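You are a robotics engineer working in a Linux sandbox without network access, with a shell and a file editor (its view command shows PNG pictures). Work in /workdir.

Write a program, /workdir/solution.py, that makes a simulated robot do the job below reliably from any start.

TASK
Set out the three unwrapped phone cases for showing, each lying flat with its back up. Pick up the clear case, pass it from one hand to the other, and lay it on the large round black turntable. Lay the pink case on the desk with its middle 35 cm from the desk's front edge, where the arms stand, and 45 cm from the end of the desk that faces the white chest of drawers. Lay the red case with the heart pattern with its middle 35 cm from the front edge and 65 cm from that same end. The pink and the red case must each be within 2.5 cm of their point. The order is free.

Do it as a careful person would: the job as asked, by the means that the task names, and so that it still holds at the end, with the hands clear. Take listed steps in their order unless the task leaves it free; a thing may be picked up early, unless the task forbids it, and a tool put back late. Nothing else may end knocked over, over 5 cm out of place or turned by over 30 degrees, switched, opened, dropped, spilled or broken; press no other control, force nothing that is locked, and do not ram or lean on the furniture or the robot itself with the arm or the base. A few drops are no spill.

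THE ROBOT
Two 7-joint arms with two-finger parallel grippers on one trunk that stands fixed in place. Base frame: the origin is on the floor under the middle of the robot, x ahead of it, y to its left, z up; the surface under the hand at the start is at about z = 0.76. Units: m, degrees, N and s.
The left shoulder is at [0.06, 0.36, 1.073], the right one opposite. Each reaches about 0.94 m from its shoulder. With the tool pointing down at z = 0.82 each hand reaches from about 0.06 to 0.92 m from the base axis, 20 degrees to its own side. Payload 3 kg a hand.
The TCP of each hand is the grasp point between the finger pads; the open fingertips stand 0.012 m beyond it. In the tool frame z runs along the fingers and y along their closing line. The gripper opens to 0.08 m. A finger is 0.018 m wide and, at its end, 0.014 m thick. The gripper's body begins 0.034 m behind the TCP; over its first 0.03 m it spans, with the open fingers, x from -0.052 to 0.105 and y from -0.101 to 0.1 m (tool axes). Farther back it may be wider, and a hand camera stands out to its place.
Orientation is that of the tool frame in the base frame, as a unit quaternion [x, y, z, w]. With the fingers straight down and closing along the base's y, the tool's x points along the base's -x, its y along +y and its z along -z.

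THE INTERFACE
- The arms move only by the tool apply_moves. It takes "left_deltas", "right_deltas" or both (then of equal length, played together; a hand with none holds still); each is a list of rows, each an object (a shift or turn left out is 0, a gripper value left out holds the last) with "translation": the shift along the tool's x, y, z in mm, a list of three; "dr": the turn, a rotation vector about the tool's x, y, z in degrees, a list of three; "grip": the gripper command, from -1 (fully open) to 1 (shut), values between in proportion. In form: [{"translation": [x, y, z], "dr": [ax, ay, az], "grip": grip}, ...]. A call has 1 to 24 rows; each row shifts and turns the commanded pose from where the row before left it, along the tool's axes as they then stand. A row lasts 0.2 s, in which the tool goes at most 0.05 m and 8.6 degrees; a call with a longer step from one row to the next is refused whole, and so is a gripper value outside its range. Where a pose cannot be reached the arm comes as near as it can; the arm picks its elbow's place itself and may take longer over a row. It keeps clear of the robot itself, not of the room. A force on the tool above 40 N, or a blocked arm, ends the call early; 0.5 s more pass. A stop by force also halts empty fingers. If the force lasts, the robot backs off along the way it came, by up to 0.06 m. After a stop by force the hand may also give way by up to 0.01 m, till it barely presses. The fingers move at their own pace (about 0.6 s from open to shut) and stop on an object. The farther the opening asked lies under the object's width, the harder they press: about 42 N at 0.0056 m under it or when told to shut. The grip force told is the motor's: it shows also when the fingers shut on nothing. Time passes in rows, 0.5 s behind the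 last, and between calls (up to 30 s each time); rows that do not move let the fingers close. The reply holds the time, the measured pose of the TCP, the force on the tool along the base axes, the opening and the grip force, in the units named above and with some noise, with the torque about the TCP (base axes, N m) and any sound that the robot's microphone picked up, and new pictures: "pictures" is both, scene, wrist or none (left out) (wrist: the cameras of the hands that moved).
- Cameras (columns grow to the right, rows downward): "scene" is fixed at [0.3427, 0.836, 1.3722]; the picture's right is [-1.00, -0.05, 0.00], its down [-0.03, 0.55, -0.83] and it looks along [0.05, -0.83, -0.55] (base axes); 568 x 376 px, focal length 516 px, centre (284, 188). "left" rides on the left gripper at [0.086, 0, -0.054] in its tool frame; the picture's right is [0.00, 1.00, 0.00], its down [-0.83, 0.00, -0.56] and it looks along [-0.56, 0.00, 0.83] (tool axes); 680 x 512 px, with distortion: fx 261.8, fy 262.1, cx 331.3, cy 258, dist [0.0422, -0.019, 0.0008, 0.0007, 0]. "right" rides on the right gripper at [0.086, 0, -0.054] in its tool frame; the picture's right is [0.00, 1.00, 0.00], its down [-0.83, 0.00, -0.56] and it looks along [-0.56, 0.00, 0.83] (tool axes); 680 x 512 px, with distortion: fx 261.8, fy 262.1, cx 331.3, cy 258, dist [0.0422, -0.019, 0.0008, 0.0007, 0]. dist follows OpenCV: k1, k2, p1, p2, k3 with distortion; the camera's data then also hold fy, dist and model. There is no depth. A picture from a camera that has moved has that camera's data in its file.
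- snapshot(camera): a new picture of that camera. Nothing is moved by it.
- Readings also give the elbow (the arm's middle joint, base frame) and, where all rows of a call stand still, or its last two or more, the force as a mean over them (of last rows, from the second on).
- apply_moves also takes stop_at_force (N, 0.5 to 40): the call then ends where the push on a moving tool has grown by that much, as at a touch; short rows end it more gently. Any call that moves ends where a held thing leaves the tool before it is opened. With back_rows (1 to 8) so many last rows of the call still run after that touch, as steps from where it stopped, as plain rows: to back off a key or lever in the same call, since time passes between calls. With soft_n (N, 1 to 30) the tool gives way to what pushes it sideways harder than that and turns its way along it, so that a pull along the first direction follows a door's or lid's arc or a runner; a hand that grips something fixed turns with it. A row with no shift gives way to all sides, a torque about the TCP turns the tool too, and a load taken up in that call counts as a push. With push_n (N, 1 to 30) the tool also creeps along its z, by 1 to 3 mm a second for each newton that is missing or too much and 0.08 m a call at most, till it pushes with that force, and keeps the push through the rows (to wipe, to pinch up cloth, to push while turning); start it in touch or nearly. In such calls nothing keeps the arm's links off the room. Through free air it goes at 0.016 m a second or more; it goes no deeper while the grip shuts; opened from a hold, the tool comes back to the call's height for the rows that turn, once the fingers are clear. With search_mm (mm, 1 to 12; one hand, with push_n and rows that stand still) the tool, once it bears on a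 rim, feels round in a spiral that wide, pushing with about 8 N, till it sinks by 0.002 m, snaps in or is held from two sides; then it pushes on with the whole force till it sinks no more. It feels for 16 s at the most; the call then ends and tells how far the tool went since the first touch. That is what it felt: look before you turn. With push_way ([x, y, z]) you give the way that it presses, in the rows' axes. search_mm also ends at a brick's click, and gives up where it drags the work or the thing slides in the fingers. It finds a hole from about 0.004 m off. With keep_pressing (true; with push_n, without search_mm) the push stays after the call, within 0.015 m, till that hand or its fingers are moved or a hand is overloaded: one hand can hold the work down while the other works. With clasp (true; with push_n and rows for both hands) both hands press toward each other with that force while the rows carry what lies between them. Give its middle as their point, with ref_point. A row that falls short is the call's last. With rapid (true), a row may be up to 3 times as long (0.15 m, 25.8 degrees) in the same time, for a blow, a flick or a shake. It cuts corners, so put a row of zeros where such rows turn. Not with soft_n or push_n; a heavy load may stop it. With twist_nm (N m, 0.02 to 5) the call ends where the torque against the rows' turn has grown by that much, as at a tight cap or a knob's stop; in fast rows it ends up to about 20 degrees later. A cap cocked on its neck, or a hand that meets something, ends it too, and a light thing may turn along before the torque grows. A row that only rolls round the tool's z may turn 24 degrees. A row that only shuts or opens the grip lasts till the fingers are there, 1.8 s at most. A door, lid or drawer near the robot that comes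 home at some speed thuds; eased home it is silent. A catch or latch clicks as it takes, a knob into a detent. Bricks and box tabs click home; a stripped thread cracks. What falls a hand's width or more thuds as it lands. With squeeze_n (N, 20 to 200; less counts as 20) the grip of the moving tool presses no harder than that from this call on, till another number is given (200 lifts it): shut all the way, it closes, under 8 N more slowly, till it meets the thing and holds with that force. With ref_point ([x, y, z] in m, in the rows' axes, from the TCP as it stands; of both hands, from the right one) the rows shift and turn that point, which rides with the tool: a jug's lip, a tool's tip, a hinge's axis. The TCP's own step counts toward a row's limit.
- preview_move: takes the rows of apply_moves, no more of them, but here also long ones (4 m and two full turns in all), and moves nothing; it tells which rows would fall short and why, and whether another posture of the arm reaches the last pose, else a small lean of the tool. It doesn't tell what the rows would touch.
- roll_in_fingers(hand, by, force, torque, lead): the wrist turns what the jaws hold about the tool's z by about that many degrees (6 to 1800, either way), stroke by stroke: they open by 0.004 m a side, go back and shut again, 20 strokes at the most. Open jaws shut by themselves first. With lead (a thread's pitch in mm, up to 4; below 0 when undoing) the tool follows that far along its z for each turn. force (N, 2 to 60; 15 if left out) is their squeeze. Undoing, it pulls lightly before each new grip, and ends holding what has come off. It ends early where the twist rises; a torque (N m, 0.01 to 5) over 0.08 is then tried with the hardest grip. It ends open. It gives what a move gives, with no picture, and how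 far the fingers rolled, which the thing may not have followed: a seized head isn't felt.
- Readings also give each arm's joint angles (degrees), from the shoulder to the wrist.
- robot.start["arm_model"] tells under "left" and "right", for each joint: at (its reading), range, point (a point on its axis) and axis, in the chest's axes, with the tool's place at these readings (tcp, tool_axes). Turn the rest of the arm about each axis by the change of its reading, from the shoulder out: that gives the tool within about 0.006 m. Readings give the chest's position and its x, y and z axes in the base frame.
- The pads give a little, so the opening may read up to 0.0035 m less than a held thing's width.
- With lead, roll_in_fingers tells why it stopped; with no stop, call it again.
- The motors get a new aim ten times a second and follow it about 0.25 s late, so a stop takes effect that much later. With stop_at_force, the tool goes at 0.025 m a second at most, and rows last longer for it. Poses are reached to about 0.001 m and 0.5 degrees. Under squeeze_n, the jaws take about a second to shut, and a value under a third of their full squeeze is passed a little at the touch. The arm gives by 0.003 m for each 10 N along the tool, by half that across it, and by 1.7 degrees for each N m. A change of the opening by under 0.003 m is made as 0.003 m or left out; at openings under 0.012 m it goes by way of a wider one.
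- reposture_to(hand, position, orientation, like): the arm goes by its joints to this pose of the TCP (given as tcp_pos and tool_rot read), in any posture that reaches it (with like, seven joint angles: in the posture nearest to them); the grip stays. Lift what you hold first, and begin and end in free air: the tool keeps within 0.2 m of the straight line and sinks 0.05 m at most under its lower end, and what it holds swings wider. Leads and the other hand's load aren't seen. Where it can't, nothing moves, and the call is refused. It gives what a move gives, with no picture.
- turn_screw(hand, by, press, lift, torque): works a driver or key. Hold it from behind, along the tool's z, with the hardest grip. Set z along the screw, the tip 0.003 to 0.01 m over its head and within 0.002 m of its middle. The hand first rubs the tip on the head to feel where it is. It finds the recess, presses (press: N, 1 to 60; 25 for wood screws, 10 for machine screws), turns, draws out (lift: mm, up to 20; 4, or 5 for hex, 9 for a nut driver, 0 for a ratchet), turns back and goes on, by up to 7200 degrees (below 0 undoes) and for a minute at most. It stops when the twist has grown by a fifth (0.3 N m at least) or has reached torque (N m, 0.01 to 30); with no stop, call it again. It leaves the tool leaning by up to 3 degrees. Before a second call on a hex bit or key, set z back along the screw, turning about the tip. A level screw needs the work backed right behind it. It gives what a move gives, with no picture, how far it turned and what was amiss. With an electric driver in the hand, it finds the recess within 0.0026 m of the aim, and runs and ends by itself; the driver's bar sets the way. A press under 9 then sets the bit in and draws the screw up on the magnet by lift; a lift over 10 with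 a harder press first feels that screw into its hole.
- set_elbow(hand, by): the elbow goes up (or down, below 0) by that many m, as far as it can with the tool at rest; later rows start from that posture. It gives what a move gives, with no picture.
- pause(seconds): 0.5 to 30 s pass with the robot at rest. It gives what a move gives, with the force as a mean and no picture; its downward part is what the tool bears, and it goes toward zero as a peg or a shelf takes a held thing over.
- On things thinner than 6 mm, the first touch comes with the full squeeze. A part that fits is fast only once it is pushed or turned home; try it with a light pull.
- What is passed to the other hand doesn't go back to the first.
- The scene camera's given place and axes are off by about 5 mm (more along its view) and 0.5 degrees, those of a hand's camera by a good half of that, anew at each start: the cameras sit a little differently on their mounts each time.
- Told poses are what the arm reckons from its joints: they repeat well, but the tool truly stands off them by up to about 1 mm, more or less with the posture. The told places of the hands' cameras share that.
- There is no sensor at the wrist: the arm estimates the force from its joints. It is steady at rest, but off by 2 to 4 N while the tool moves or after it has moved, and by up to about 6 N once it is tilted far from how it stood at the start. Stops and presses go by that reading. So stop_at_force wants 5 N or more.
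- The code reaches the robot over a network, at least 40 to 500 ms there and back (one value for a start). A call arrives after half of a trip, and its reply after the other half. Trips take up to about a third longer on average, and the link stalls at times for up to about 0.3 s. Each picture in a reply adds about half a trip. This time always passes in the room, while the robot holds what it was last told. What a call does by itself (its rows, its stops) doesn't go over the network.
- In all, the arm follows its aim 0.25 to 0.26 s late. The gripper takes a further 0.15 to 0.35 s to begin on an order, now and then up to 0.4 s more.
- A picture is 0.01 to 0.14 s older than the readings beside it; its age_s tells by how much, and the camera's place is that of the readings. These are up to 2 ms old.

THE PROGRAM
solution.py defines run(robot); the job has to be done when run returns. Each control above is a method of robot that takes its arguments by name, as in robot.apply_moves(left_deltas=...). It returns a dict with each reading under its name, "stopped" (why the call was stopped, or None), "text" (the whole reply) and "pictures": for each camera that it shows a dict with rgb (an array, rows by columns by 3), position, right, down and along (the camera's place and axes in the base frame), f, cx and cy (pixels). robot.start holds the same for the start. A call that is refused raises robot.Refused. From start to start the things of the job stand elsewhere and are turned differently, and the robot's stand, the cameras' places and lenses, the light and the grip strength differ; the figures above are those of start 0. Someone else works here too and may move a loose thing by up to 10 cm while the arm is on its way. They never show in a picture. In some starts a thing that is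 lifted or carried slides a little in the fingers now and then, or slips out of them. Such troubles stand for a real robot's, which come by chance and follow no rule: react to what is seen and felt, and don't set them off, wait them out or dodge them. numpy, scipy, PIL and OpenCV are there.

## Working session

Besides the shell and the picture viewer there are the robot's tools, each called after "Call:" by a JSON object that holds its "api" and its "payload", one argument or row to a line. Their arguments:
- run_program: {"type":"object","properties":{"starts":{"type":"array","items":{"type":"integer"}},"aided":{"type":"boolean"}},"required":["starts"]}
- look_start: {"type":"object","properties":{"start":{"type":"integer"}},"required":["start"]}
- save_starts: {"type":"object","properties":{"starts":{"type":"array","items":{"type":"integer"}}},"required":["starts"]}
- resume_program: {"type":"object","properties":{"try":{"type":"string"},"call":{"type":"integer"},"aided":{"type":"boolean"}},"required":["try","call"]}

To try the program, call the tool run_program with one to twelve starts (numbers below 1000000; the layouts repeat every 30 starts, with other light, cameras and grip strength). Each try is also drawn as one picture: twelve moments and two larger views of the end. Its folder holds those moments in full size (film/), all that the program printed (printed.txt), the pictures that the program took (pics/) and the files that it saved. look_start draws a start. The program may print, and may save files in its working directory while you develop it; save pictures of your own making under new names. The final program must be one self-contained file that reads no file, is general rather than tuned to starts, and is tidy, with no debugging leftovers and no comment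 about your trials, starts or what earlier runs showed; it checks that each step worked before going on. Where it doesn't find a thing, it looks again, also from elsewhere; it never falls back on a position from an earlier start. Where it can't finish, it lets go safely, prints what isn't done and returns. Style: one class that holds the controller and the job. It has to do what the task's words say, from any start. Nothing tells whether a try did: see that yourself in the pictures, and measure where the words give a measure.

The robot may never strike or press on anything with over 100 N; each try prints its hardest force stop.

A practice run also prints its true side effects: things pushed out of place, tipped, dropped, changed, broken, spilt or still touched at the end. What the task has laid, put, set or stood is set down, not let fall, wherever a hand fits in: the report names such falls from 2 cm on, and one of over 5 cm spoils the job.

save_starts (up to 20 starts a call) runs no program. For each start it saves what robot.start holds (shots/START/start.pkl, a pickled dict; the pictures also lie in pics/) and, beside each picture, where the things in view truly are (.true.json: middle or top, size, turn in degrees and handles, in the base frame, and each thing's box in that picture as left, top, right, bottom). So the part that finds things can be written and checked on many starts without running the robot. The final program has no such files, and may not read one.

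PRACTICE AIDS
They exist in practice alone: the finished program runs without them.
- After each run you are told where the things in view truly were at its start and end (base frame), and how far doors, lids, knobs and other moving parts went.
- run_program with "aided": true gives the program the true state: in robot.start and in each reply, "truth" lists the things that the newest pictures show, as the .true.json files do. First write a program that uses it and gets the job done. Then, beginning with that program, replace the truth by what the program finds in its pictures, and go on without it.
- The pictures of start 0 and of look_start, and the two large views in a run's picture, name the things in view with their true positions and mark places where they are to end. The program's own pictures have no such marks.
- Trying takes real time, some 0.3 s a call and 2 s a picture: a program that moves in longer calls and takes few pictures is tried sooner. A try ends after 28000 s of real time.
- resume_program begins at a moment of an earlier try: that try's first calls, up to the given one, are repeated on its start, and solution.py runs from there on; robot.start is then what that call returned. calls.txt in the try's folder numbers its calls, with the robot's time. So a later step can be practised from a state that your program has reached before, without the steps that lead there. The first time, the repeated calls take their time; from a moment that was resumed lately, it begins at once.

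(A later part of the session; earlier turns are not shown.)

Call:
{"api": "run_program", "payload": {
  "starts": [0]
}}

```text
start 0: the program ran to its end; ended at 48 s after 102 calls; force stops 0; side effects: none; picture: runs/011_start0/film.png
truly, at the start (base frame, m): clear argyle phone case middle [0.33, 0.045, 0.766], turned -90.0 degrees; turntable top [0.76, -0.195, 0.799], turned -90.0 degrees; pink argyle phone case middle [0.394, -0.061, 0.766], turned -90.0 degrees; right side of the desk top [0.59, -0.05, 0.76], turned -90.0 degrees; red heart phone case middle [0.379, 0.254, 0.766], turned -90.0 degrees; desk middle [0.571, 0.45, 0.38], turned -90.0 degrees; microfibre cloth middle [0.544, -0.252, 0.761], its own corners [[0.468, -0.186, 0.761], [0.479, -0.324, 0.761], [0.616, -0.317, 0.761], [0.605, -0.18, 0.761]], 100% lying open; spray pump middle [0.525, -0.435, 0.891], slid to -0.0 (shut 0.0, open 0.006); printer 7 key middle [0.666, -0.358, 0.813], slid to -0.0 (shut 0.0, open 0.002); turntable power key middle [0.682, -0.195, 0.776], slid to -0.0 (shut 0.0, open 0.002); printer 4 key middle [0.691, -0.358, 0.813], slid to -0.0 (shut 0.0, open 0.002); printer 8 key middle [0.666, -0.386, 0.813], slid to -0.0 (shut 0.0, open 0.002); printer 1 key middle [0.716, -0.358, 0.813], slid to -0.0 (shut 0.0, open 0.002); printer 5 key middle [0.691, -0.386, 0.813], slid to -0.0 (shut 0.0, open 0.002); screen cleaner spray middle [0.525, -0.435, 0.819], turned -90.0 degrees; printer 9 key middle [0.666, -0.414, 0.813], slid to -0.0 (shut 0.0, open 0.002)
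truly, at the end (base frame, m): clear argyle phone case middle [0.33, 0.045, 0.766], turned -90.0 degrees; turntable top [0.76, -0.195, 0.799], turned -90.0 degrees; pink argyle phone case middle [0.394, -0.061, 0.766], turned -90.0 degrees; right side of the desk top [0.59, -0.05, 0.76], turned -90.0 degrees; red heart phone case middle [0.379, 0.254, 0.766], turned -90.0 degrees; desk middle [0.571, 0.45, 0.38], turned -90.0 degrees; spray pump middle [0.525, -0.435, 0.891], slid to -0.0 (shut 0.0, open 0.006); screen cleaner spray middle [0.525, -0.435, 0.819], turned -90.0 degrees; phone middle [0.45, 0.475, 0.765], turned -90.0 degrees; volume down key middle [0.481, 0.434, 0.764], slid to -0.0 (shut 0.0, open 0.001); volume up key middle [0.493, 0.434, 0.764], slid to -0.0 (shut 0.0, open 0.001); printer 9 key middle [0.666, -0.414, 0.813], slid to -0.0 (shut 0.0, open 0.002); printer print key middle [0.666, -0.442, 0.813], slid to -0.0 (shut 0.0, open 0.002); printer 8 key middle [0.666, -0.386, 0.813], slid to -0.0 (shut 0.0, open 0.002); printer 7 key middle [0.666, -0.358, 0.813], slid to -0.0 (shut 0.0, open 0.002); microfibre cloth middle [0.544, -0.252, 0.761], its own corners [[0.468, -0.186, 0.761], [0.479, -0.324, 0.761], [0.616, -0.317, 0.761], [0.605, -0.18, 0.761]], 100% lying open
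truly, parts that move: spray pump slides from 0 (shut) to 6 (open) mm: -0 at the start, -0 to -0 on the way, -0 at the end; printer 7 key slides from 0 (shut) to 2 (open) mm: -0 at the start, -0 to -0 on the way, -0 at the end; turntable power key slides from 0 (shut) to 2 (open) mm: -0 at the start, -0 to -0 on the way, -0 at the end; printer 4 key slides from 0 (shut) to 2 (open) mm: -0 at the start, -0 to -0 on the way, -0 at the end; printer 8 key slides from 0 (shut) to 2 (open) mm: -0 at the start, -0 to -0 on the way, -0 at the end; printer 1 key slides from 0 (shut) to 2 (open) mm: -0 at the start, -0 to -0 on the way, -0 at the end; printer 5 key slides from 0 (shut) to 2 (open) mm: -0 at the start, -0 to -0 on the way, -0 at the end; printer 9 key slides from 0 (shut) to 2 (open) mm: -0 at the start, -0 to -0 on the way, -0 at the end
{'stopped': None, 'text': 'right hand would fall short: row 1, 2, 3, 4, 5 (row 1: joint 2, 4 at its end (1 is at the shoulder); short by 0.049 m and 18.0 degrees; another posture of the arm reaches the last pose)', 'right hand would fall short': 'row 1, 2, 3, 4, 5 (row 1: joint 2, 4 at its end (1 is at the shoulder); short by 0.049 m and 18.0 degrees; another posture of the arm reaches the last pose)', 'pictures': {}}
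right 0.42 XX XX | XX XX | ok ok | ok ok | ok ok | 
right 0.36 XX XX | XX XX | ok ok | ok ok | ok ok | 
right 0.3 XX XX | XX XX | ok ok | ok ok | ok ok | 
right 0.24 XX XX | XX XX | ok ok | ok ok | ok ok | 
{'stopped': None, 'text': 'every row is in reach', 'every row is in reach': '', 'pictures': {}}
right 0.18 ok ok | ok ok | ok ok | ok ok | ok ok | 
left 0.42 XX XX | XX XX | ok ok | ok ok | ok ok | 
left 0.36 XX XX | XX XX | ok ok | ok ok | ok ok | 
left 0.3 XX XX | XX XX | ok ok | ok ok | ok ok | 
left 0.24 XX XX | ok ok | ok ok | ok ok | ok ok | 
{'stopped': None, 'text': 'every row is in reach', 'every row is in reach': '', 'pictures': {}}
left 0.18 ok ok | ok ok | ok ok | ok ok | ok ok |
```

```bash
cd /workdir; cat > dev/aided.py <<'E'
import numpy as np, pickle
from scipy.spatial.transform import Rotation as Rot
UP=np.array([0,0,1.])
DESK=0.76
NAMES={'pink':'pink argyle phone case','red':'red heart phone case','clear':'clear argyle phone case','tt':'turntable','desk':'desk'}
def frame(z,y):
    z=np.array(z,float);z/=np.linalg.norm(z);y=np.array(y,float);y=y-z*(y@z);y/=np.linalg.norm(y)
    return np.c_[np.cross(y,z),y,z]
def turn(ax,deg): return Rot.from_rotvec(np.array(ax,float)*np.radians(deg)).as_matrix()
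def hd(deg): return np.array([np.cos(np.radians(deg)),np.sin(np.radians(deg)),0])
def G(w): return float(np.clip(1-2*w/0.08,-1,1))
def wrap(a): return (a+180)%360-180
def axes(az,slope):
    a=hd(az); t=np.radians(slope)
    return a*np.cos(t)-UP*np.sin(t), a*np.sin(t)+UP*np.cos(t)
class Job:
    def __init__(s,robot):
        s.r=robot; s.last=robot.start; s.T={}; s.shots=[]; s.note(robot.start)
    def note(s,r):
        for t in r['truth']: s.T[t['name']]=t
    def log(s,*a): print(f"[{s.last['clock']:.0f}]",*a)
    def pose(s,h): return np.array(s.last[h+'_tcp_pos'],float),Rot.from_quat(s.last[h+'_tool_rot']).as_matrix()
    def width(s,h): return s.last[h+'_gripper_width']
    def rows(s,h,poses,step,ang):
        p0,R0=s.pose(h); out=[]
        for p,R in poses:
            rv=Rot.from_matrix(R0.T@R).as_rotvec()
            n=int(max(1,np.ceil(np.linalg.norm(p-p0)/step),np.ceil(np.degrees(np.linalg.norm(rv))/ang)))
            for i in range(n):
                Rc=R0@Rot.from_rotvec(rv*i/n).as_matrix()
                out.append({'translation':(Rc.T@(p-p0)/n*1000).tolist(),'dr':(np.degrees(rv)/n).tolist()})
            p0,R0=p,R
        return out
    def follow(s,h,poses,w=None,step=0.04,ang=8,**kw):
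        rows=s.rows(h,poses,step,ang)
        if w is not None: rows[0]['grip']=G(w)
        for i in range(0,len(rows),24):
            s.last=s.r.apply_moves(**{h+'_deltas':rows[i:i+24]},**kw)
            if s.last['stopped']: break
        pp,RR=s.pose(h); p,R=poses[-1]
        e=np.linalg.norm(pp-p); a=np.degrees(Rot.from_matrix(RR.T@R).magnitude())
        st=s.last['stopped']
        if (st and 'as was asked' not in st) or (not st and (e>0.003 or a>1.5)):
            s.log('!!',h,pp.round(4),'err',((pp-p)*1000).round(1),round(a,1),'F',s.last[h+'_ft_force'],'q',np.round(s.last[h+'_joint angles']).astype(int).tolist(),'w',s.width(h),st)
        return not st
    def move(s,h,p,R=None,**kw): return s.follow(h,[(np.array(p,float),s.pose(h)[1] if R is None else R)],**kw)
    def shift(s,h,d,**kw): return s.move(h,s.pose(h)[0]+d,**kw)
    def jaws(s,h,w):
        s.last=s.r.apply_moves(**{h+'_deltas':[{'grip':G(w)}]}); return s.width(h)
    def reachable(s,h,poses):
        return 'every row is in reach' in s.r.preview_move(**{h+'_deltas':s.rows(h,poses,10,400)})['text']
    def look(s,cam,tag):
        r=s.r.snapshot(camera=cam); s.note(r)
        p=dict(r['pictures'][cam]); 
        s.shots.append(dict(tag=tag,cam=cam,pic=p,truth=r['truth'],tool=s.pose(cam) if cam!='scene' else None,width=s.width(cam) if cam!='scene' else None))
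    def case(s,n):
        t=s.T[NAMES[n]]; return np.array(t['centre'][:2]+[DESK]),t['yaw']+90
    def tell(s,tag,n):
        t=s.T[NAMES[n]]; s.log(tag,n,t['centre'],t['yaw']+90,'tilt',t['tilt'],'w',s.width('left'),s.width('right'))
    def sweep(s,a,b,long=False):
        (p0,R0),(p1,R1)=a,b
        y=lambda R:np.degrees(np.arctan2(R[1,1],R[0,1]))
        d=wrap(y(R1)-y(R0))
        rest=Rot.from_matrix(R0.T@turn(UP,-d)@R1).as_rotvec()
        if long: d-=360*np.sign(d)
        n=int(abs(d)//60)+1
        return [(p0+(p1-p0)*k/n,turn(UP,d*k/n)@R0@Rot.from_rotvec(rest*k/n).as_matrix()) for k in range(1,n+1)]
    def hole_poses(s,c,yaw,side):
        es=hd(yaw); el=np.cross(UP,es)
        R0=frame(-UP,-side*es); R1=turn(el,-20)@R0
        heel=np.array([0,side*0.025,0.012])
        tgt=c+0.012*UP+0.0505*es-0.0055*el
        return es,el,R0,R1,heel,tgt
    def plan(s,hands,n,dest):
        c,yaw=s.case(n)
        for h in hands:
          for long in (False,True):
            for side in ((-1,1) if n=='clear' else (1,-1) if h=='right' else (-1,1)):
                es,el,R0,R1,heel,tgt=s.hole_poses(c,yaw,side)
                hover=(tgt+0.11*UP,R0)
                way=s.sweep(s.pose(h),hover,long)
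                up=(tgt+0.015*es+0.03*UP,R0)
                pick=[(tgt-R1@heel,R1),(tgt-0.01*es-R1@heel,R1),(tgt+0.015*es,R0),up]
                for l2 in (False,True):
                    d=dest(side)
                    carry=s.sweep(up,d[0],l2)
                    if s.reachable(h,way+pick+carry+d[1:]): 
                        s.log('plan',n,h,side,long,l2); return h,side,way,l2
        raise RuntimeError('no plan')
    def pick(s,hands,n,dest):
        for attempt in range(4):
            h,side,way,l2=s.plan(hands,n,dest)
            c0,y0=s.case(n)
            s.follow(h,way,w=0.022)
            s.look(h,'hover '+n)
            c,yaw=s.case(n)
            if np.linalg.norm(c-c0)>0.003 or abs(wrap(yaw-y0))>2: s.tell('MOVED at hover',n); continue
            es,el,R0,R1,heel,tgt=s.hole_poses(c,yaw,side)
            s.move(h,tgt+0.012*UP-R1@heel,R1,step=0.025)
            s.look(h,'near '+n)
            c,yaw=s.case(n)
            if np.linalg.norm(c-c0)>0.003 or abs(wrap(yaw-y0))>2: s.tell('MOVED at near',n); s.shift(h,0.1*UP); continue
            s.move(h,tgt+0.003*UP-R1@heel,R1)
            s.move(h,tgt-0.007*UP-R1@heel,R1,step=0.0015,stop_at_force=5)
            p,R=s.pose(h); H=p+R@heel; depth=tgt[2]-H[2]
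            H=H+0.0007*UP
            poses=[(H-R1@heel,R1),(H-0.01*es-R1@heel,R1)]
            for k in range(1,6):
                Rk=turn(el,-20*(1-k/5))@R0
                poses.append((H-(0.01+0.0004*k)*es-Rk@heel,Rk))
            s.follow(h,poses,step=0.003,ang=4.1)
            p=poses[-1][0]
            ok=s.move(h,[p[0],p[1],DESK+0.0135],R0,step=0.0015,stop_at_force=5)
            z=s.pose(h)[0][2]-0.012
            w=s.jaws(h,0)
            s.log('pick',n,'depth',round(depth*1000,1),'tip',round(z,4),ok,'w',w,'q',np.round(s.last[h+'_joint angles']).astype(int).tolist())
            if w>0.011 and s.shift(h,0.03*UP,step=0.01): return h,side,l2
            s.jaws(h,0.019); s.shift(h,0.1*UP); s.look(h,'retry '+n); s.tell('retry',n)
        raise RuntimeError('no pick')
    def park(s,h):
        sg=1 if h=='left' else -1
        if s.pose(h)[0][2]<0.88: s.move(h,np.r_[s.pose(h)[0][:2],0.9])
        goal=(np.array([0.42,sg*0.4,1.04]),frame(-UP,hd(90)))
        for long in (False,True):
            way=s.sweep(s.pose(h),goal,long)
            if s.reachable(h,way): s.follow(h,way,w=0.08); return
        s.log('!! no park')
    def survey(s):
        R=frame(-UP,hd(90))@turn([0,1,0],34)
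        for h,y in (('left',0.22),('right',-0.22)):
            s.move(h,[0.47,y,1.1],R,w=0.08)
        for h in ('left','right'): s.look(h,'survey')
    def held_pose(s,c,es,en,side):
        el=np.cross(en,es)
        return c+0.067*es+0.0135*en-0.0055*el,frame(-en,-side*es)
    def do_desk(s,n,goal,hands):
        for attempt in range(4):
            dest=lambda side:[s.held_pose(goal+0.03*UP,hd(0),UP,side),s.held_pose(goal,hd(0),UP,side)]
            h,side,l2=s.pick(hands,n,dest)
            d=dest(side)
            if s.follow(h,s.sweep(s.pose(h),d[0],l2),step=0.03):
                s.look(h,'held '+n); s.tell('held',n)
                s.move(h,d[1][0]+0.0005*UP,d[1][1],step=0.005,stop_at_force=6)
                s.jaws(h,0.019)
                s.shift(h,0.025*UP,step=0.008); s.shift(h,0.08*UP)
                s.look(h,'laid '+n); s.tell('laid',n)
                s.park(h); return
            s.shift(h,0.12*UP); s.look(h,'lost '+n); s.tell('LOST',n)
    def do_clear(s):
        x=s.front+0.33
        es,en=axes(90,28); el=np.cross(en,es)
        C=np.array([x,0.0,0.85])
        dest=lambda side:[s.held_pose(np.array([x,0,DESK+0.03]),hd(90),UP,side),s.held_pose(C,es,en,side)]
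        for attempt in range(4):
            h,side,l2=s.pick(['left'],'clear',dest)
            d=dest(side)
            if s.follow(h,s.sweep(s.pose(h),d[0],l2)+d[1:],step=0.03): break
            s.shift(h,0.12*UP); s.look(h,'lost clear'); s.tell('LOST','clear')
        s.look('left','present'); s.tell('present','clear')
        gs,gl=0.005,0.037
        RR=frame(es,en); pR=C+(-0.0745+gs)*es+gl*el+0.010*en
        s.follow('right',s.sweep(s.pose('right'),(pR-0.06*es,RR)),w=0.044)
        s.look('right','facing')
        s.move('right',pR,RR,step=0.012)
        w=s.jaws('right',0)
        s.jaws('left',0.019)
        s.move('left',s.pose('left')[0]+0.035*en,step=0.01)
        s.shift('left',0.06*UP+0.04*hd(90))
        s.look('left','passed'); s.tell(f'passed {w}','clear')
        s.log('q',np.round(s.last['left_joint angles']).astype(int).tolist(),np.round(s.last['right_joint angles']).astype(int).tolist())
        s.park('left')
        tt=np.array(s.T['turntable']['top'])
        az=42; th=27; off=0.010
        a=hd(az); es,en=axes(az,th); el=np.cross(en,es)
        far=tt+(0.0745-off)*a+0.004*UP
        p=far-(0.149-gs)*es+0.006*en+gl*el
        R=frame(es,en)
        s.follow('right',[(s.pose('right')[0]+0.02*UP,RR),(p+0.025*UP,R)],step=0.03)
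        s.look('right','over'); s.tell('over','clear')
        s.move('right',p,R,step=0.008)
        s.jaws('right',0.04); s.jaws('right',0.08)
        heel=np.array([0,-0.054,0.012]); pad=np.array([0,-0.04,-gs])
        R2=frame(*axes(az,45))
        rim=far-0.149*np.cos(np.radians(8))*a+gl*el
        p2=rim-R2@pad; p2[2]=tt[2]+0.002-(R2@heel)[2]
        s.move('right',p2,R2,step=0.004,ang=3)
        s.look('right','low'); s.tell('low','clear')
        s.log('q',np.round(s.last['right_joint angles']).astype(int).tolist(),s.last['right_ft_force'])
        s.move('right',p2-0.014*a,R2,step=0.003)
        s.look('right','low2'); s.tell('low2','clear')
        s.follow('right',[(p2-0.016*a-0.016*UP,R2),(p2-0.04*a-0.016*UP,R2)],step=0.003,stop_at_force=8)
        s.shift('right',0.1*UP-0.02*a)
        s.move('right',tt+[-0.1,0,0.17],frame(-UP,hd(90)))
        s.look('right','laid clear'); s.tell('laid','clear')
        s.park('right')
    def run(s):
        s.survey()
        d=s.T['desk']; s.front=d['centre'][0]-0.3805; end=d['centre'][1]-0.95
        s.move('right',[0.6,-0.25,1.03],frame(-UP,hd(90))); s.look('right','turntable')
        s.park('right')
        s.do_clear()
        s.do_desk('pink',np.array([s.front+0.35,end+0.45,DESK]),['right','left'])
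        s.do_desk('red',np.array([s.front+0.35,end+0.65,DESK]),['left','right'])
        s.survey()
def run(robot):
    j=Job(robot)
    try: j.run()
    except RuntimeError as e: print('FAILED',e)
    finally: pickle.dump(j.shots,open('shots.pkl','wb'))
E
cp dev/aided.py solution.py
```

```text
(no output)
```

Call:
{"api": "run_program", "payload": {
  "starts": [1,3],
  "aided": true
}}

```text
start 1: the program ran to its end; ended at 143 s after 93 calls; force stops 0; side effects: none; picture: runs/012_start1/film.png
truly, at the start (base frame, m): clear argyle phone case middle [0.322, 0.034, 0.766], turned 81.0 degrees; turntable top [0.81, -0.195, 0.799], turned -90.0 degrees; pink argyle phone case middle [0.316, -0.138, 0.766], turned -90.0 degrees; right side of the desk top [0.64, -0.05, 0.76], turned -90.0 degrees; red heart phone case middle [0.35, 0.226, 0.766], turned -90.0 degrees; desk middle [0.621, 0.45, 0.38], turned -90.0 degrees; spray pump middle [0.575, -0.435, 0.891], slid to -0.0 (shut 0.0, open 0.006); microfibre cloth middle [0.594, -0.252, 0.761], its own corners [[0.518, -0.186, 0.761], [0.529, -0.324, 0.761], [0.666, -0.317, 0.761], [0.655, -0.18, 0.761]], 100% lying open; red flower phone case middle [0.766, 0.308, 0.767], turned -84.0 degrees; red flower case bag middle [0.763, 0.307, 0.767]; screen cleaner spray middle [0.575, -0.435, 0.819], turned -90.0 degrees; volume up key middle [0.543, 0.431, 0.764], slid to -0.0 (shut 0.0, open 0.001); volume down key middle [0.531, 0.431, 0.764], slid to -0.0 (shut 0.0, open 0.001); printer 7 key middle [0.716, -0.358, 0.813], slid to -0.0 (shut 0.0, open 0.002); black dragon phone case middle [0.776, 0.423, 0.767], turned -87.0 degrees; black dragon case bag middle [0.774, 0.423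, 0.766]
truly, at the end (base frame, m): clear argyle phone case middle [0.807, -0.197, 0.805], turned -50.0 degrees; turntable top [0.81, -0.195, 0.799], turned -90.0 degrees; pink argyle phone case middle [0.588, -0.05, 0.766], turned -90.0 degrees; right side of the desk top [0.64, -0.05, 0.76], turned -90.0 degrees; red heart phone case middle [0.407, 0.204, 0.766], turned -90.0 degrees; desk middle [0.621, 0.45, 0.38], turned -90.0 degrees; phone middle [0.5, 0.472, 0.765], turned -90.0 degrees; red flower case bag middle [0.763, 0.307, 0.767]; spray pump middle [0.575, -0.435, 0.891], slid to -0.0 (shut 0.0, open 0.006); red flower phone case middle [0.766, 0.308, 0.767], turned -84.0 degrees; microfibre cloth middle [0.594, -0.252, 0.761], its own corners [[0.518, -0.186, 0.761], [0.529, -0.324, 0.761], [0.666, -0.317, 0.761], [0.655, -0.18, 0.761]], 100% lying open; screen cleaner spray middle [0.575, -0.435, 0.819], turned -90.0 degrees; black dragon case bag middle [0.774, 0.423, 0.766]; black dragon phone case middle [0.776, 0.423, 0.767], turned -87.0 degrees; printer 7 key middle [0.716, -0.358, 0.813], slid to -0.0 (shut 0.0, open 0.002); printer 8 key middle [0.716, -0.386, 0.813], slid to -0.0 (shut 0.0, open 0.002)
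truly, parts that move: spray pump slides from 0 (shut) to 6 (open) mm: -0 at the start, -0 to -0 on the way, -0 at the end; volume up key slides from 0 (shut) to 1 (open) mm: -0 at the start, -0 to -0 on the way, -0 at the end; volume down key slides from 0 (shut) to 1 (open) mm: -0 at the start, -0 to -0 on the way, -0 at the end; printer 7 key slides from 0 (shut) to 2 (open) mm: -0 at the start, -0 to -0 on the way, -0 at the end; printer 8 key slides from 0 (shut) to 2 (open) mm: -0 at the start, -0 to -0 on the way, -0 at the end; turntable power key slides from 0 (shut) to 2 (open) mm: -0 at the start, -0 to -0 on the way, -0 at the end; printer 4 key slides from 0 (shut) to 2 (open) mm: -0 at the start, -0 to -0 on the way, -0 at the end; printer 9 key slides from 0 (shut) to 2 (open) mm: -0 at the start, -0 to -0 on the way, -0 at the end
[10] plan clear left -1 False False
[26] pick clear depth 3.4 tip 0.7615 True w 0.0136 q [-64, -26, 136, 153, 67, 19, 90]
[32] present clear [0.569, 0.002, 0.855] 90.0 tilt 28 w 0.0133 0.08
[45] passed 0.011 clear [0.57, 0.005, 0.858] 90.0 tilt 29 w 0.0191 0.011
[45] q [-115, -20, 133, 126, 61, 48, -24] [26, 20, -7, 130, 93, 58, -55]
[51] over clear [0.81, -0.193, 0.866] 42.0 tilt 28 w 0.08 0.011
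[59] low clear [0.808, -0.197, 0.814] 41.0 tilt 7 w 0.08 0.08
[59] q [25, 39, -13, 103, 101, 26, -26] [1.2, 0.8, -2.7]
[61] low2 clear [0.807, -0.197, 0.805] 40.0 tilt 0 w 0.08 0.08
[69] laid clear [0.807, -0.197, 0.805] 40.0 tilt 0 w 0.08 0.08
[73] plan pink right 1 False False
[89] pick pink depth 3.8 tip 0.762 True w 0.0133 q [17, 17, 12, 156, -26, 8, -36]
[94] held pink [0.59, -0.05, 0.795] 0.0 tilt 1 w 0.08 0.0133
[101] laid pink [0.588, -0.05, 0.766] 0.0 tilt 0 w 0.08 0.0194
[107] plan red left -1 False False
[125] pick red depth 3.6 tip 0.762 True w 0.0133 q [-125, -39, 136, 130, -125, -32, 57]
[128] !! left [0.4593 0.2061 0.803 ] err [-198.2   61.6   -0.5] 0.4 F [-0.3, 1.7, -3.5] q [-147, -34, 164, 115, -162, -33, 94] w 0.0133 None
[128] held red [0.391, 0.209, 0.797] 0.0 tilt 2 w 0.0133 0.0795
[132] !! left [0.4752 0.2011 0.7985] err [-182.3   56.6   24.5] 1.2 F [-1.0, 1.1, -1.6] q [-146, -36, 163, 112, -161, -33, 93] w 0.0133 None
[134] !! left [0.4737 0.202  0.8092] err [ -1.5   0.9 -14.4] 0.6 F [-1.0, 0.7, -1.3] q [-146, -34, 162, 114, -161, -33, 93] w 0.0194 None
[136] !! left [0.4728 0.2027 0.8178] err [ -0.9   0.7 -71.4] 0.5 F [0.3, 2.8, -1.5] q [-147, -33, 164, 114, -164, -33, 95] w 0.0194 None
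[136] laid red [0.407, 0.204, 0.766] 0.0 tilt 0 w 0.0194 0.0795
[137] !! left [0.4714 0.2031 0.8263] err [ -1.4   0.4 -73.7] 0.6 F [0.0, 1.2, -1.2] q [-146, -31, 163, 115, -164, -33, 95] w 0.0194 None
[137] !! no park
[140] !! left [0.4702 0.2038 0.8281] err [ 2.000e-01 -1.620e+01 -2.719e+02] 95.4 F [0.5, 1.8, -2.5] q [-145, -31, 162, 116, -164, -33, 96] w 0.08 None

start 3: the program ran to its end; ended at 139 s after 92 calls; force stops 0; side effects: none; picture: runs/012_start3/film.png
truly, at the start (base frame, m): clear argyle phone case middle [0.316, 0.033, 0.766], turned 33.0 degrees; turntable top [0.76, -0.145, 0.799], turned -90.0 degrees; pink argyle phone case middle [0.364, -0.168, 0.766], turned -90.0 degrees; right side of the desk top [0.59, 0.0, 0.76], turned -90.0 degrees; red heart phone case middle [0.36, 0.21, 0.766], turned -90.0 degrees; desk middle [0.57, 0.5, 0.38], turned -90.0 degrees; microfibre cloth middle [0.544, -0.202, 0.761], its own corners [[0.468, -0.136, 0.761], [0.479, -0.273, 0.761], [0.616, -0.267, 0.761], [0.605, -0.13, 0.761]], 100% lying open; spray pump middle [0.525, -0.385, 0.891], slid to -0.0 (shut 0.0, open 0.006); turntable power key middle [0.682, -0.145, 0.776], slid to -0.0 (shut 0.0, open 0.002); printer 7 key middle [0.666, -0.308, 0.813], slid to -0.0 (shut 0.0, open 0.002); screen cleaner spray middle [0.525, -0.385, 0.819], turned -90.0 degrees; printer 8 key middle [0.666, -0.336, 0.813], slid to -0.0 (shut 0.0, open 0.002); printer 4 key middle [0.691, -0.308, 0.813], slid to -0.0 (shut 0.0, open 0.002); volume down key middle [0.481, 0.44, 0.764], slid to -0.0 (shut 0.0, open 0.001); volume up key middle [0.493, 0.44, 0.764], slid to -0.0 (shut 0.0, open 0.001); printer 5 key middle [0.691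, -0.336, 0.813], slid to -0.0 (shut 0.0, open 0.002)
truly, at the end (base frame, m): clear argyle phone case middle [0.76, -0.145, 0.805], turned -50.0 degrees; turntable top [0.76, -0.145, 0.799], turned -90.0 degrees; pink argyle phone case middle [0.537, 0.0, 0.766], turned -90.0 degrees; right side of the desk top [0.59, 0.0, 0.76], turned -90.0 degrees; red heart phone case middle [0.537, 0.2, 0.766], turned -90.0 degrees; desk middle [0.57, 0.5, 0.38], turned -90.0 degrees; spray pump middle [0.525, -0.385, 0.891], slid to -0.0 (shut 0.0, open 0.006); screen cleaner spray middle [0.525, -0.385, 0.819], turned -90.0 degrees; microfibre cloth middle [0.544, -0.202, 0.761], its own corners [[0.468, -0.136, 0.761], [0.479, -0.273, 0.761], [0.616, -0.267, 0.761], [0.605, -0.13, 0.761]], 100% lying open; printer 7 key middle [0.666, -0.308, 0.813], slid to -0.0 (shut 0.0, open 0.002); printer 8 key middle [0.666, -0.336, 0.813], slid to -0.0 (shut 0.0, open 0.002); printer 4 key middle [0.691, -0.308, 0.813], slid to -0.0 (shut 0.0, open 0.002); printer 9 key middle [0.666, -0.364, 0.813], slid to -0.0 (shut 0.0, open 0.002); printer 5 key middle [0.691, -0.336, 0.813], slid to -0.0 (shut 0.0, open 0.002); printer print key middle [0.666, -0.392, 0.813], slid to -0.0 (shut 0.0, open 0.002); printer 1 key middle [0.716, -0.308, 0.813], slid to -0.0 (shut 0.0, open 0.002)
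truly, parts that move: spray pump slides from 0 (shut) to 6 (open) mm: -0 at the start, -0 to -0 on the way, -0 at the end; turntable power key slides from 0 (shut) to 2 (open) mm: -0 at the start, -0 to -0 on the way, -0 at the end; printer 7 key slides from 0 (shut) to 2 (open) mm: -0 at the start, -0 to -0 on the way, -0 at the end; printer 8 key slides from 0 (shut) to 2 (open) mm: -0 at the start, -0 to -0 on the way, -0 at the end; printer 4 key slides from 0 (shut) to 2 (open) mm: -0 at the start, -0 to -0 on the way, -0 at the end; volume down key slides from 0 (shut) to 1 (open) mm: -0 at the start, -0 to -0 on the way, -0 at the end; volume up key slides from 0 (shut) to 1 (open) mm: -0 at the start, -0 to -0 on the way, -0 at the end; printer 5 key slides from 0 (shut) to 2 (open) mm: -0 at the start, -0 to -0 on the way, -0 at the end
[9] plan clear left -1 False False
[24] pick clear depth 4.4 tip 0.7605 True w 0.0132 q [32, 15, 11, 160, -30, 5, 105]
[29] present clear [0.521, 0.004, 0.858] 90.0 tilt 30 w 0.0132 0.0799
[42] passed 0.0109 clear [0.521, 0.004, 0.858] 89.0 tilt 29 w 0.0192 0.0109
[42] q [-55, 28, 75, 140, -1, 23, 17] [35, 15, -13, 138, 97, 58, -58]
[48] over clear [0.76, -0.147, 0.866] 41.0 tilt 28 w 0.0799 0.0109
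[55] low clear [0.76, -0.146, 0.813] 40.0 tilt 6 w 0.0799 0.0799
[55] q [34, 35, -15, 110, 112, 22, -33] [0.1, 0.0, -1.7]
[58] low2 clear [0.76, -0.145, 0.805] 40.0 tilt 0 w 0.0799 0.0799
[66] laid clear [0.76, -0.145, 0.805] 40.0 tilt 0 w 0.0799 0.0799
[69] plan pink right 1 False False
[85] pick pink depth 3.5 tip 0.762 True w 0.0132 q [30, 19, -2, 152, 4, 9, -66]
[89] held pink [0.539, 0.002, 0.798] 0.0 tilt 2 w 0.0799 0.0132
[96] laid pink [0.537, 0.0, 0.766] 0.0 tilt 0 w 0.0799 0.019
[102] !! right [ 0.4232 -0.4009  1.039 ] err [ 3.2 -0.9 -1. ] 0.2 F [1.0, 1.2, -1.6] q [11, -32, -17, 153, -10, 58, 2] w 0.0799 None
[102] plan red left -1 False False
[118] pick red depth 4.2 tip 0.7606 True w 0.0132 q [-33, 28, 44, 149, -63, 22, -21]
[122] held red [0.54, 0.199, 0.799] -1.0 tilt 2 w 0.0132 0.0799
[129] laid red [0.537, 0.2, 0.766] 0.0 tilt 0 w 0.019 0.0799
```

```bash
cd /workdir && ls -la . dev runs | head -100 && cat dev/aided.py
```

```text
.:
total 40
drwxr-xr-x  7 agent agent  4096 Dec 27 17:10 .
drwxr-xr-x 22 root  root   4096 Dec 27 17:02 ..
drwxr-xr-x  2 agent agent  4096 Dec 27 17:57 dev
drwxr-xr-x  2 agent agent  4096 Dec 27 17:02 pics
drwxr-xr-x 13 agent agent  4096 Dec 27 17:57 runs
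drwxr-xr-x 32 agent agent  4096 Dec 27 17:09 shots
-rw-r--r--  1 agent agent 10724 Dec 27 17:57 solution.py
drwxr-xr-x  3 agent agent  4096 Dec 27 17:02 start0

dev:
total 11200
drwxr-xr-x 2 agent agent    4096 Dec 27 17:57 .
drwxr-xr-x 7 agent agent    4096 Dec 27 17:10 ..
-rw-r--r-- 1 agent agent   10724 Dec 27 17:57 aided.py
-rw-r--r-- 1 agent agent     991 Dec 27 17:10 e1.py
-rw-r--r-- 1 agent agent    1076 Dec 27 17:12 e2.py
-rw-r--r-- 1 agent agent     988 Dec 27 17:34 e3.py
-rw-r--r-- 1 agent agent     730 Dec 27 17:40 e4.py
-rw-r--r-- 1 agent agent    1536 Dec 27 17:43 e5.py
-rw-r--r-- 1 agent agent    1260 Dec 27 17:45 e6.py
-rw-r--r-- 1 agent agent    1675 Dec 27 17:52 e7.py
-rw-r--r-- 1 agent agent    1162 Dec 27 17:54 e8.py
-rw-r--r-- 1 agent agent    1292 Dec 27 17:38 k1.py
-rw-r--r-- 1 agent agent    1352 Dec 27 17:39 k2.py
-rw-r--r-- 1 agent agent    1439 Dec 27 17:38 kin.py
-rw-r--r-- 1 agent agent    2048 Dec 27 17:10 lib.py
-rw-r--r-- 1 agent agent    3803 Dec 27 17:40 lib2.py
-rw-r--r-- 1 agent agent 3562429 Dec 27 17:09 m_scene0.png
-rw-r--r-- 1 agent agent 3565293 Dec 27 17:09 m_scene1.png
-rw-r--r-- 1 agent agent 1847174 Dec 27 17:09 m_scene2.png
-rw-r--r-- 1 agent agent     425 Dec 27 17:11 mont.py
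-rw-r--r-- 1 agent agent 2407113 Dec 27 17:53 o.png
-rw-r--r-- 1 agent agent    1183 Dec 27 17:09 summ.py

runs:
total 52
drwxr-xr-x 13 agent agent 4096 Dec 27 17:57 .
drwxr-xr-x  7 agent agent 4096 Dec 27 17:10 ..
drwxr-xr-x  3 agent agent 4096 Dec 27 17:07 002_start1
drwxr-xr-x  4 agent agent 4096 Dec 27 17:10 004_start0
drwxr-xr-x  4 agent agent 4096 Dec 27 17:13 005_start0
drwxr-xr-x  4 agent agent 4096 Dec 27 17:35 006_start0
drwxr-xr-x  4 agent agent 4096 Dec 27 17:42 007_start0
drwxr-xr-x  4 agent agent 4096 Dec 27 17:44 008_start0
drwxr-xr-x  4 agent agent 4096 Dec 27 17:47 009_start0
drwxr-xr-x  4 agent agent 4096 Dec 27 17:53 010_start0
drwxr-xr-x  4 agent agent 4096 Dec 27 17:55 011_start0
drwxr-xr-x  4 agent agent 4096 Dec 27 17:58 012_start1
drwxr-xr-x  4 agent agent 4096 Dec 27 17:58 012_start3
import numpy as np, pickle
from scipy.spatial.transform import Rotation as Rot
UP=np.array([0,0,1.])
DESK=0.76
NAMES={'pink':'pink argyle phone case','red':'red heart phone case','clear':'clear argyle phone case','tt':'turntable','desk':'desk'}
def frame(z,y):
    z=np.array(z,float);z/=np.linalg.norm(z);y=np.array(y,float);y=y-z*(y@z);y/=np.linalg.norm(y)
    return np.c_[np.cross(y,z),y,z]
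def turn(ax,deg): return Rot.from_rotvec(np.array(ax,float)*np.radians(deg)).as_matrix()
def hd(deg): return np.array([np.cos(np.radians(deg)),np.sin(np.radians(deg)),0])
def G(w): return float(np.clip(1-2*w/0.08,-1,1))
def wrap(a): return (a+180)%360-180
def axes(az,slope):
    a=hd(az); t=np.radians(slope)
    return a*np.cos(t)-UP*np.sin(t), a*np.sin(t)+UP*np.cos(t)
class Job:
    def __init__(s,robot):
        s.r=robot; s.last=robot.start; s.T={}; s.shots=[]; s.note(robot.start)
    def note(s,r):
        for t in r['truth']: s.T[t['name']]=t
    def log(s,*a): print(f"[{s.last['clock']:.0f}]",*a)
    def pose(s,h): return np.array(s.last[h+'_tcp_pos'],float),Rot.from_quat(s.last[h+'_tool_rot']).as_matrix()
    def width(s,h): return s.last[h+'_gripper_width']
    def rows(s,h,poses,step,ang):
        p0,R0=s.pose(h); out=[]
        for p,R in poses:
            rv=Rot.from_matrix(R0.T@R).as_rotvec()
            n=int(max(1,np.ceil(np.linalg.norm(p-p0)/step),np.ceil(np.degrees(np.linalg.norm(rv))/ang)))
            for i in range(n):
                Rc=R0@Rot.from_rotvec(rv*i/n).as_matrix()
                out.append({'translation':(Rc.T@(p-p0)/n*1000).tolist(),'dr':(np.degrees(rv)/n).tolist()})
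            p0,R0=p,R
        return out
    def follow(s,h,poses,w=None,step=0.04,ang=8,**kw):
        rows=s.rows(h,poses,step,ang)
        if w is not None: rows[0]['grip']=G(w)
        for i in range(0,len(rows),24):
            s.last=s.r.apply_moves(**{h+'_deltas':rows[i:i+24]},**kw)
            if s.last['stopped']: break
        pp,RR=s.pose(h); p,R=poses[-1]
        e=np.linalg.norm(pp-p); a=np.degrees(Rot.from_matrix(RR.T@R).magnitude())
        st=s.last['stopped']
        if (st and 'as was asked' not in st) or (not st and (e>0.003 or a>1.5)):
            s.log('!!',h,pp.round(4),'err',((pp-p)*1000).round(1),round(a,1),'F',s.last[h+'_ft_force'],'q',np.round(s.last[h+'_joint angles']).astype(int).tolist(),'w',s.width(h),st)
        return not st
    def move(s,h,p,R=None,**kw): return s.follow(h,[(np.array(p,float),s.pose(h)[1] if R is None else R)],**kw)
    def shift(s,h,d,**kw): return s.move(h,s.pose(h)[0]+d,**kw)
    def jaws(s,h,w):
        s.last=s.r.apply_moves(**{h+'_deltas':[{'grip':G(w)}]}); return s.width(h)
    def reachable(s,h,poses):
        return 'every row is in reach' in s.r.preview_move(**{h+'_deltas':s.rows(h,poses,10,400)})['text']
    def look(s,cam,tag):
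        r=s.r.snapshot(camera=cam); s.note(r)
        p=dict(r['pictures'][cam]); 
        s.shots.append(dict(tag=tag,cam=cam,pic=p,truth=r['truth'],tool=s.pose(cam) if cam!='scene' else None,width=s.width(cam) if cam!='scene' else None))
    def case(s,n):
        t=s.T[NAMES[n]]; return np.array(t['centre'][:2]+[DESK]),t['yaw']+90
    def tell(s,tag,n):
        t=s.T[NAMES[n]]; s.log(tag,n,t['centre'],t['yaw']+90,'tilt',t['tilt'],'w',s.width('left'),s.width('right'))
    def sweep(s,a,b,long=False):
        (p0,R0),(p1,R1)=a,b
        y=lambda R:np.degrees(np.arctan2(R[1,1],R[0,1]))
        d=wrap(y(R1)-y(R0))
        rest=Rot.from_matrix(R0.T@turn(UP,-d)@R1).as_rotvec()
        if long: d-=360*np.sign(d)
        n=int(abs(d)//60)+1
        return [(p0+(p1-p0)*k/n,turn(UP,d*k/n)@R0@Rot.from_rotvec(rest*k/n).as_matrix()) for k in range(1,n+1)]
    def hole_poses(s,c,yaw,side):
        es=hd(yaw); el=np.cross(UP,es)
        R0=frame(-UP,-side*es); R1=turn(el,-20)@R0
        heel=np.array([0,side*0.025,0.012])
        tgt=c+0.012*UP+0.0505*es-0.0055*el
        return es,el,R0,R1,heel,tgt
    def plan(s,hands,n,dest):
        c,yaw=s.case(n)
        for h in hands:
          for long in (False,True):
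            for side in ((-1,1) if n=='clear' else (1,-1) if h=='right' else (-1,1)):
                es,el,R0,R1,heel,tgt=s.hole_poses(c,yaw,side)
                hover=(tgt+0.11*UP,R0)
                way=s.sweep(s.pose(h),hover,long)
                up=(tgt+0.015*es+0.03*UP,R0)
                pick=[(tgt-R1@heel,R1),(tgt-0.01*es-R1@heel,R1),(tgt+0.015*es,R0),up]
                for l2 in (False,True):
                    d=dest(side)
                    carry=s.sweep(up,d[0],l2)
                    if s.reachable(h,way+pick+carry+d[1:]): 
                        s.log('plan',n,h,side,long,l2); return h,side,way,l2
        raise RuntimeError('no plan')
    def pick(s,hands,n,dest):
        for attempt in range(4):
            h,side,way,l2=s.plan(hands,n,dest)
            c0,y0=s.case(n)
            s.follow(h,way,w=0.022)
            s.look(h,'hover '+n)
            c,yaw=s.case(n)
            if np.linalg.norm(c-c0)>0.003 or abs(wrap(yaw-y0))>2: s.tell('MOVED at hover',n); continue
            es,el,R0,R1,heel,tgt=s.hole_poses(c,yaw,side)
            s.move(h,tgt+0.012*UP-R1@heel,R1,step=0.025)
            s.look(h,'near '+n)
            c,yaw=s.case(n)
            if np.linalg.norm(c-c0)>0.003 or abs(wrap(yaw-y0))>2: s.tell('MOVED at near',n); s.shift(h,0.1*UP); continue
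            s.move(h,tgt+0.003*UP-R1@heel,R1)
            s.move(h,tgt-0.007*UP-R1@heel,R1,step=0.0015,stop_at_force=5)
            p,R=s.pose(h); H=p+R@heel; depth=tgt[2]-H[2]
            H=H+0.0007*UP
            poses=[(H-R1@heel,R1),(H-0.01*es-R1@heel,R1)]
            for k in range(1,6):
                Rk=turn(el,-20*(1-k/5))@R0
                poses.append((H-(0.01+0.0004*k)*es-Rk@heel,Rk))
            s.follow(h,poses,step=0.003,ang=4.1)
            p=poses[-1][0]
            ok=s.move(h,[p[0],p[1],DESK+0.0135],R0,step=0.0015,stop_at_force=5)
            z=s.pose(h)[0][2]-0.012
            w=s.jaws(h,0)
            s.log('pick',n,'depth',round(depth*1000,1),'tip',round(z,4),ok,'w',w,'q',np.round(s.last[h+'_joint angles']).astype(int).tolist())
            if w>0.011 and s.shift(h,0.03*UP,step=0.01): return h,side,l2
            s.jaws(h,0.019); s.shift(h,0.1*UP); s.look(h,'retry '+n); s.tell('retry',n)
        raise RuntimeError('no pick')
    def park(s,h):
        sg=1 if h=='left' else -1
        if s.pose(h)[0][2]<0.88: s.move(h,np.r_[s.pose(h)[0][:2],0.9])
        goal=(np.array([0.42,sg*0.4,1.04]),frame(-UP,hd(90)))
        for long in (False,True):
            way=s.sweep(s.pose(h),goal,long)
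            if s.reachable(h,way): s.follow(h,way,w=0.08); return
        s.log('!! no park')
    def survey(s):
        R=frame(-UP,hd(90))@turn([0,1,0],34)
        for h,y in (('left',0.22),('right',-0.22)):
            s.move(h,[0.47,y,1.1],R,w=0.08)
        for h in ('left','right'): s.look(h,'survey')
    def held_pose(s,c,es,en,side):
        el=np.cross(en,es)
        return c+0.067*es+0.0135*en-0.0055*el,frame(-en,-side*es)
    def do_desk(s,n,goal,hands):
        for attempt in range(4):
            dest=lambda side:[s.held_pose(goal+0.03*UP,hd(0),UP,side),s.held_pose(goal,hd(0),UP,side)]
            h,side,l2=s.pick(hands,n,dest)
            d=dest(side)
            if s.follow(h,s.sweep(s.pose(h),d[0],l2),step=0.03):
                s.look(h,'held '+n); s.tell('held',n)
                s.move(h,d[1][0]+0.0005*UP,d[1][1],step=0.005,stop_at_force=6)
                s.jaws(h,0.019)
                s.shift(h,0.025*UP,step=0.008); s.shift(h,0.08*UP)
                s.look(h,'laid '+n); s.tell('laid',n)
                s.park(h); return
            s.shift(h,0.12*UP); s.look(h,'lost '+n); s.tell('LOST',n)
    def do_clear(s):
        x=s.front+0.33
        es,en=axes(90,28); el=np.cross(en,es)
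        C=np.array([x,0.0,0.85])
        dest=lambda side:[s.held_pose(np.array([x,0,DESK+0.03]),hd(90),UP,side),s.held_pose(C,es,en,side)]
        for attempt in range(4):
            h,side,l2=s.pick(['left'],'clear',dest)
            d=dest(side)
            if s.follow(h,s.sweep(s.pose(h),d[0],l2)+d[1:],step=0.03): break
            s.shift(h,0.12*UP); s.look(h,'lost clear'); s.tell('LOST','clear')
        s.look('left','present'); s.tell('present','clear')
        gs,gl=0.005,0.037
        RR=frame(es,en); pR=C+(-0.0745+gs)*es+gl*el+0.010*en
        s.follow('right',s.sweep(s.pose('right'),(pR-0.06*es,RR)),w=0.044)
        s.look('right','facing')
        s.move('right',pR,RR,step=0.012)
        w=s.jaws('right',0)
        s.jaws('left',0.019)
        s.move('left',s.pose('left')[0]+0.035*en,step=0.01)
        s.shift('left',0.06*UP+0.04*hd(90))
        s.look('left','passed'); s.tell(f'passed {w}','clear')
        s.log('q',np.round(s.last['left_joint angles']).astype(int).tolist(),np.round(s.last['right_joint angles']).astype(int).tolist())
        s.park('left')
        tt=np.array(s.T['turntable']['top'])
        az=42; th=27; off=0.010
        a=hd(az); es,en=axes(az,th); el=np.cross(en,es)
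        far=tt+(0.0745-off)*a+0.004*UP
        p=far-(0.149-gs)*es+0.006*en+gl*el
        R=frame(es,en)
        s.follow('right',[(s.pose('right')[0]+0.02*UP,RR),(p+0.025*UP,R)],step=0.03)
        s.look('right','over'); s.tell('over','clear')
        s.move('right',p,R,step=0.008)
        s.jaws('right',0.04); s.jaws('right',0.08)
        heel=np.array([0,-0.054,0.012]); pad=np.array([0,-0.04,-gs])
        R2=frame(*axes(az,45))
        rim=far-0.149*np.cos(np.radians(8))*a+gl*el
        p2=rim-R2@pad; p2[2]=tt[2]+0.002-(R2@heel)[2]
        s.move('right',p2,R2,step=0.004,ang=3)
        s.look('right','low'); s.tell('low','clear')
        s.log('q',np.round(s.last['right_joint angles']).astype(int).tolist(),s.last['right_ft_force'])
        s.move('right',p2-0.014*a,R2,step=0.003)
        s.look('right','low2'); s.tell('low2','clear')
        s.follow('right',[(p2-0.016*a-0.016*UP,R2),(p2-0.04*a-0.016*UP,R2)],step=0.003,stop_at_force=8)
        s.shift('right',0.1*UP-0.02*a)
        s.move('right',tt+[-0.1,0,0.17],frame(-UP,hd(90)))
        s.look('right','laid clear'); s.tell('laid','clear')
        s.park('right')
    def run(s):
        s.survey()
        d=s.T['desk']; s.front=d['centre'][0]-0.3805; end=d['centre'][1]-0.95
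        s.move('right',[0.6,-0.25,1.03],frame(-UP,hd(90))); s.look('right','turntable')
        s.park('right')
        s.do_clear()
        s.do_desk('pink',np.array([s.front+0.35,end+0.45,DESK]),['right','left'])
        s.do_desk('red',np.array([s.front+0.35,end+0.65,DESK]),['left','right'])
        s.survey()
def run(robot):
    j=Job(robot)
    try: j.run()
    except RuntimeError as e: print('FAILED',e)
    finally: pickle.dump(j.shots,open('shots.pkl','wb'))
```

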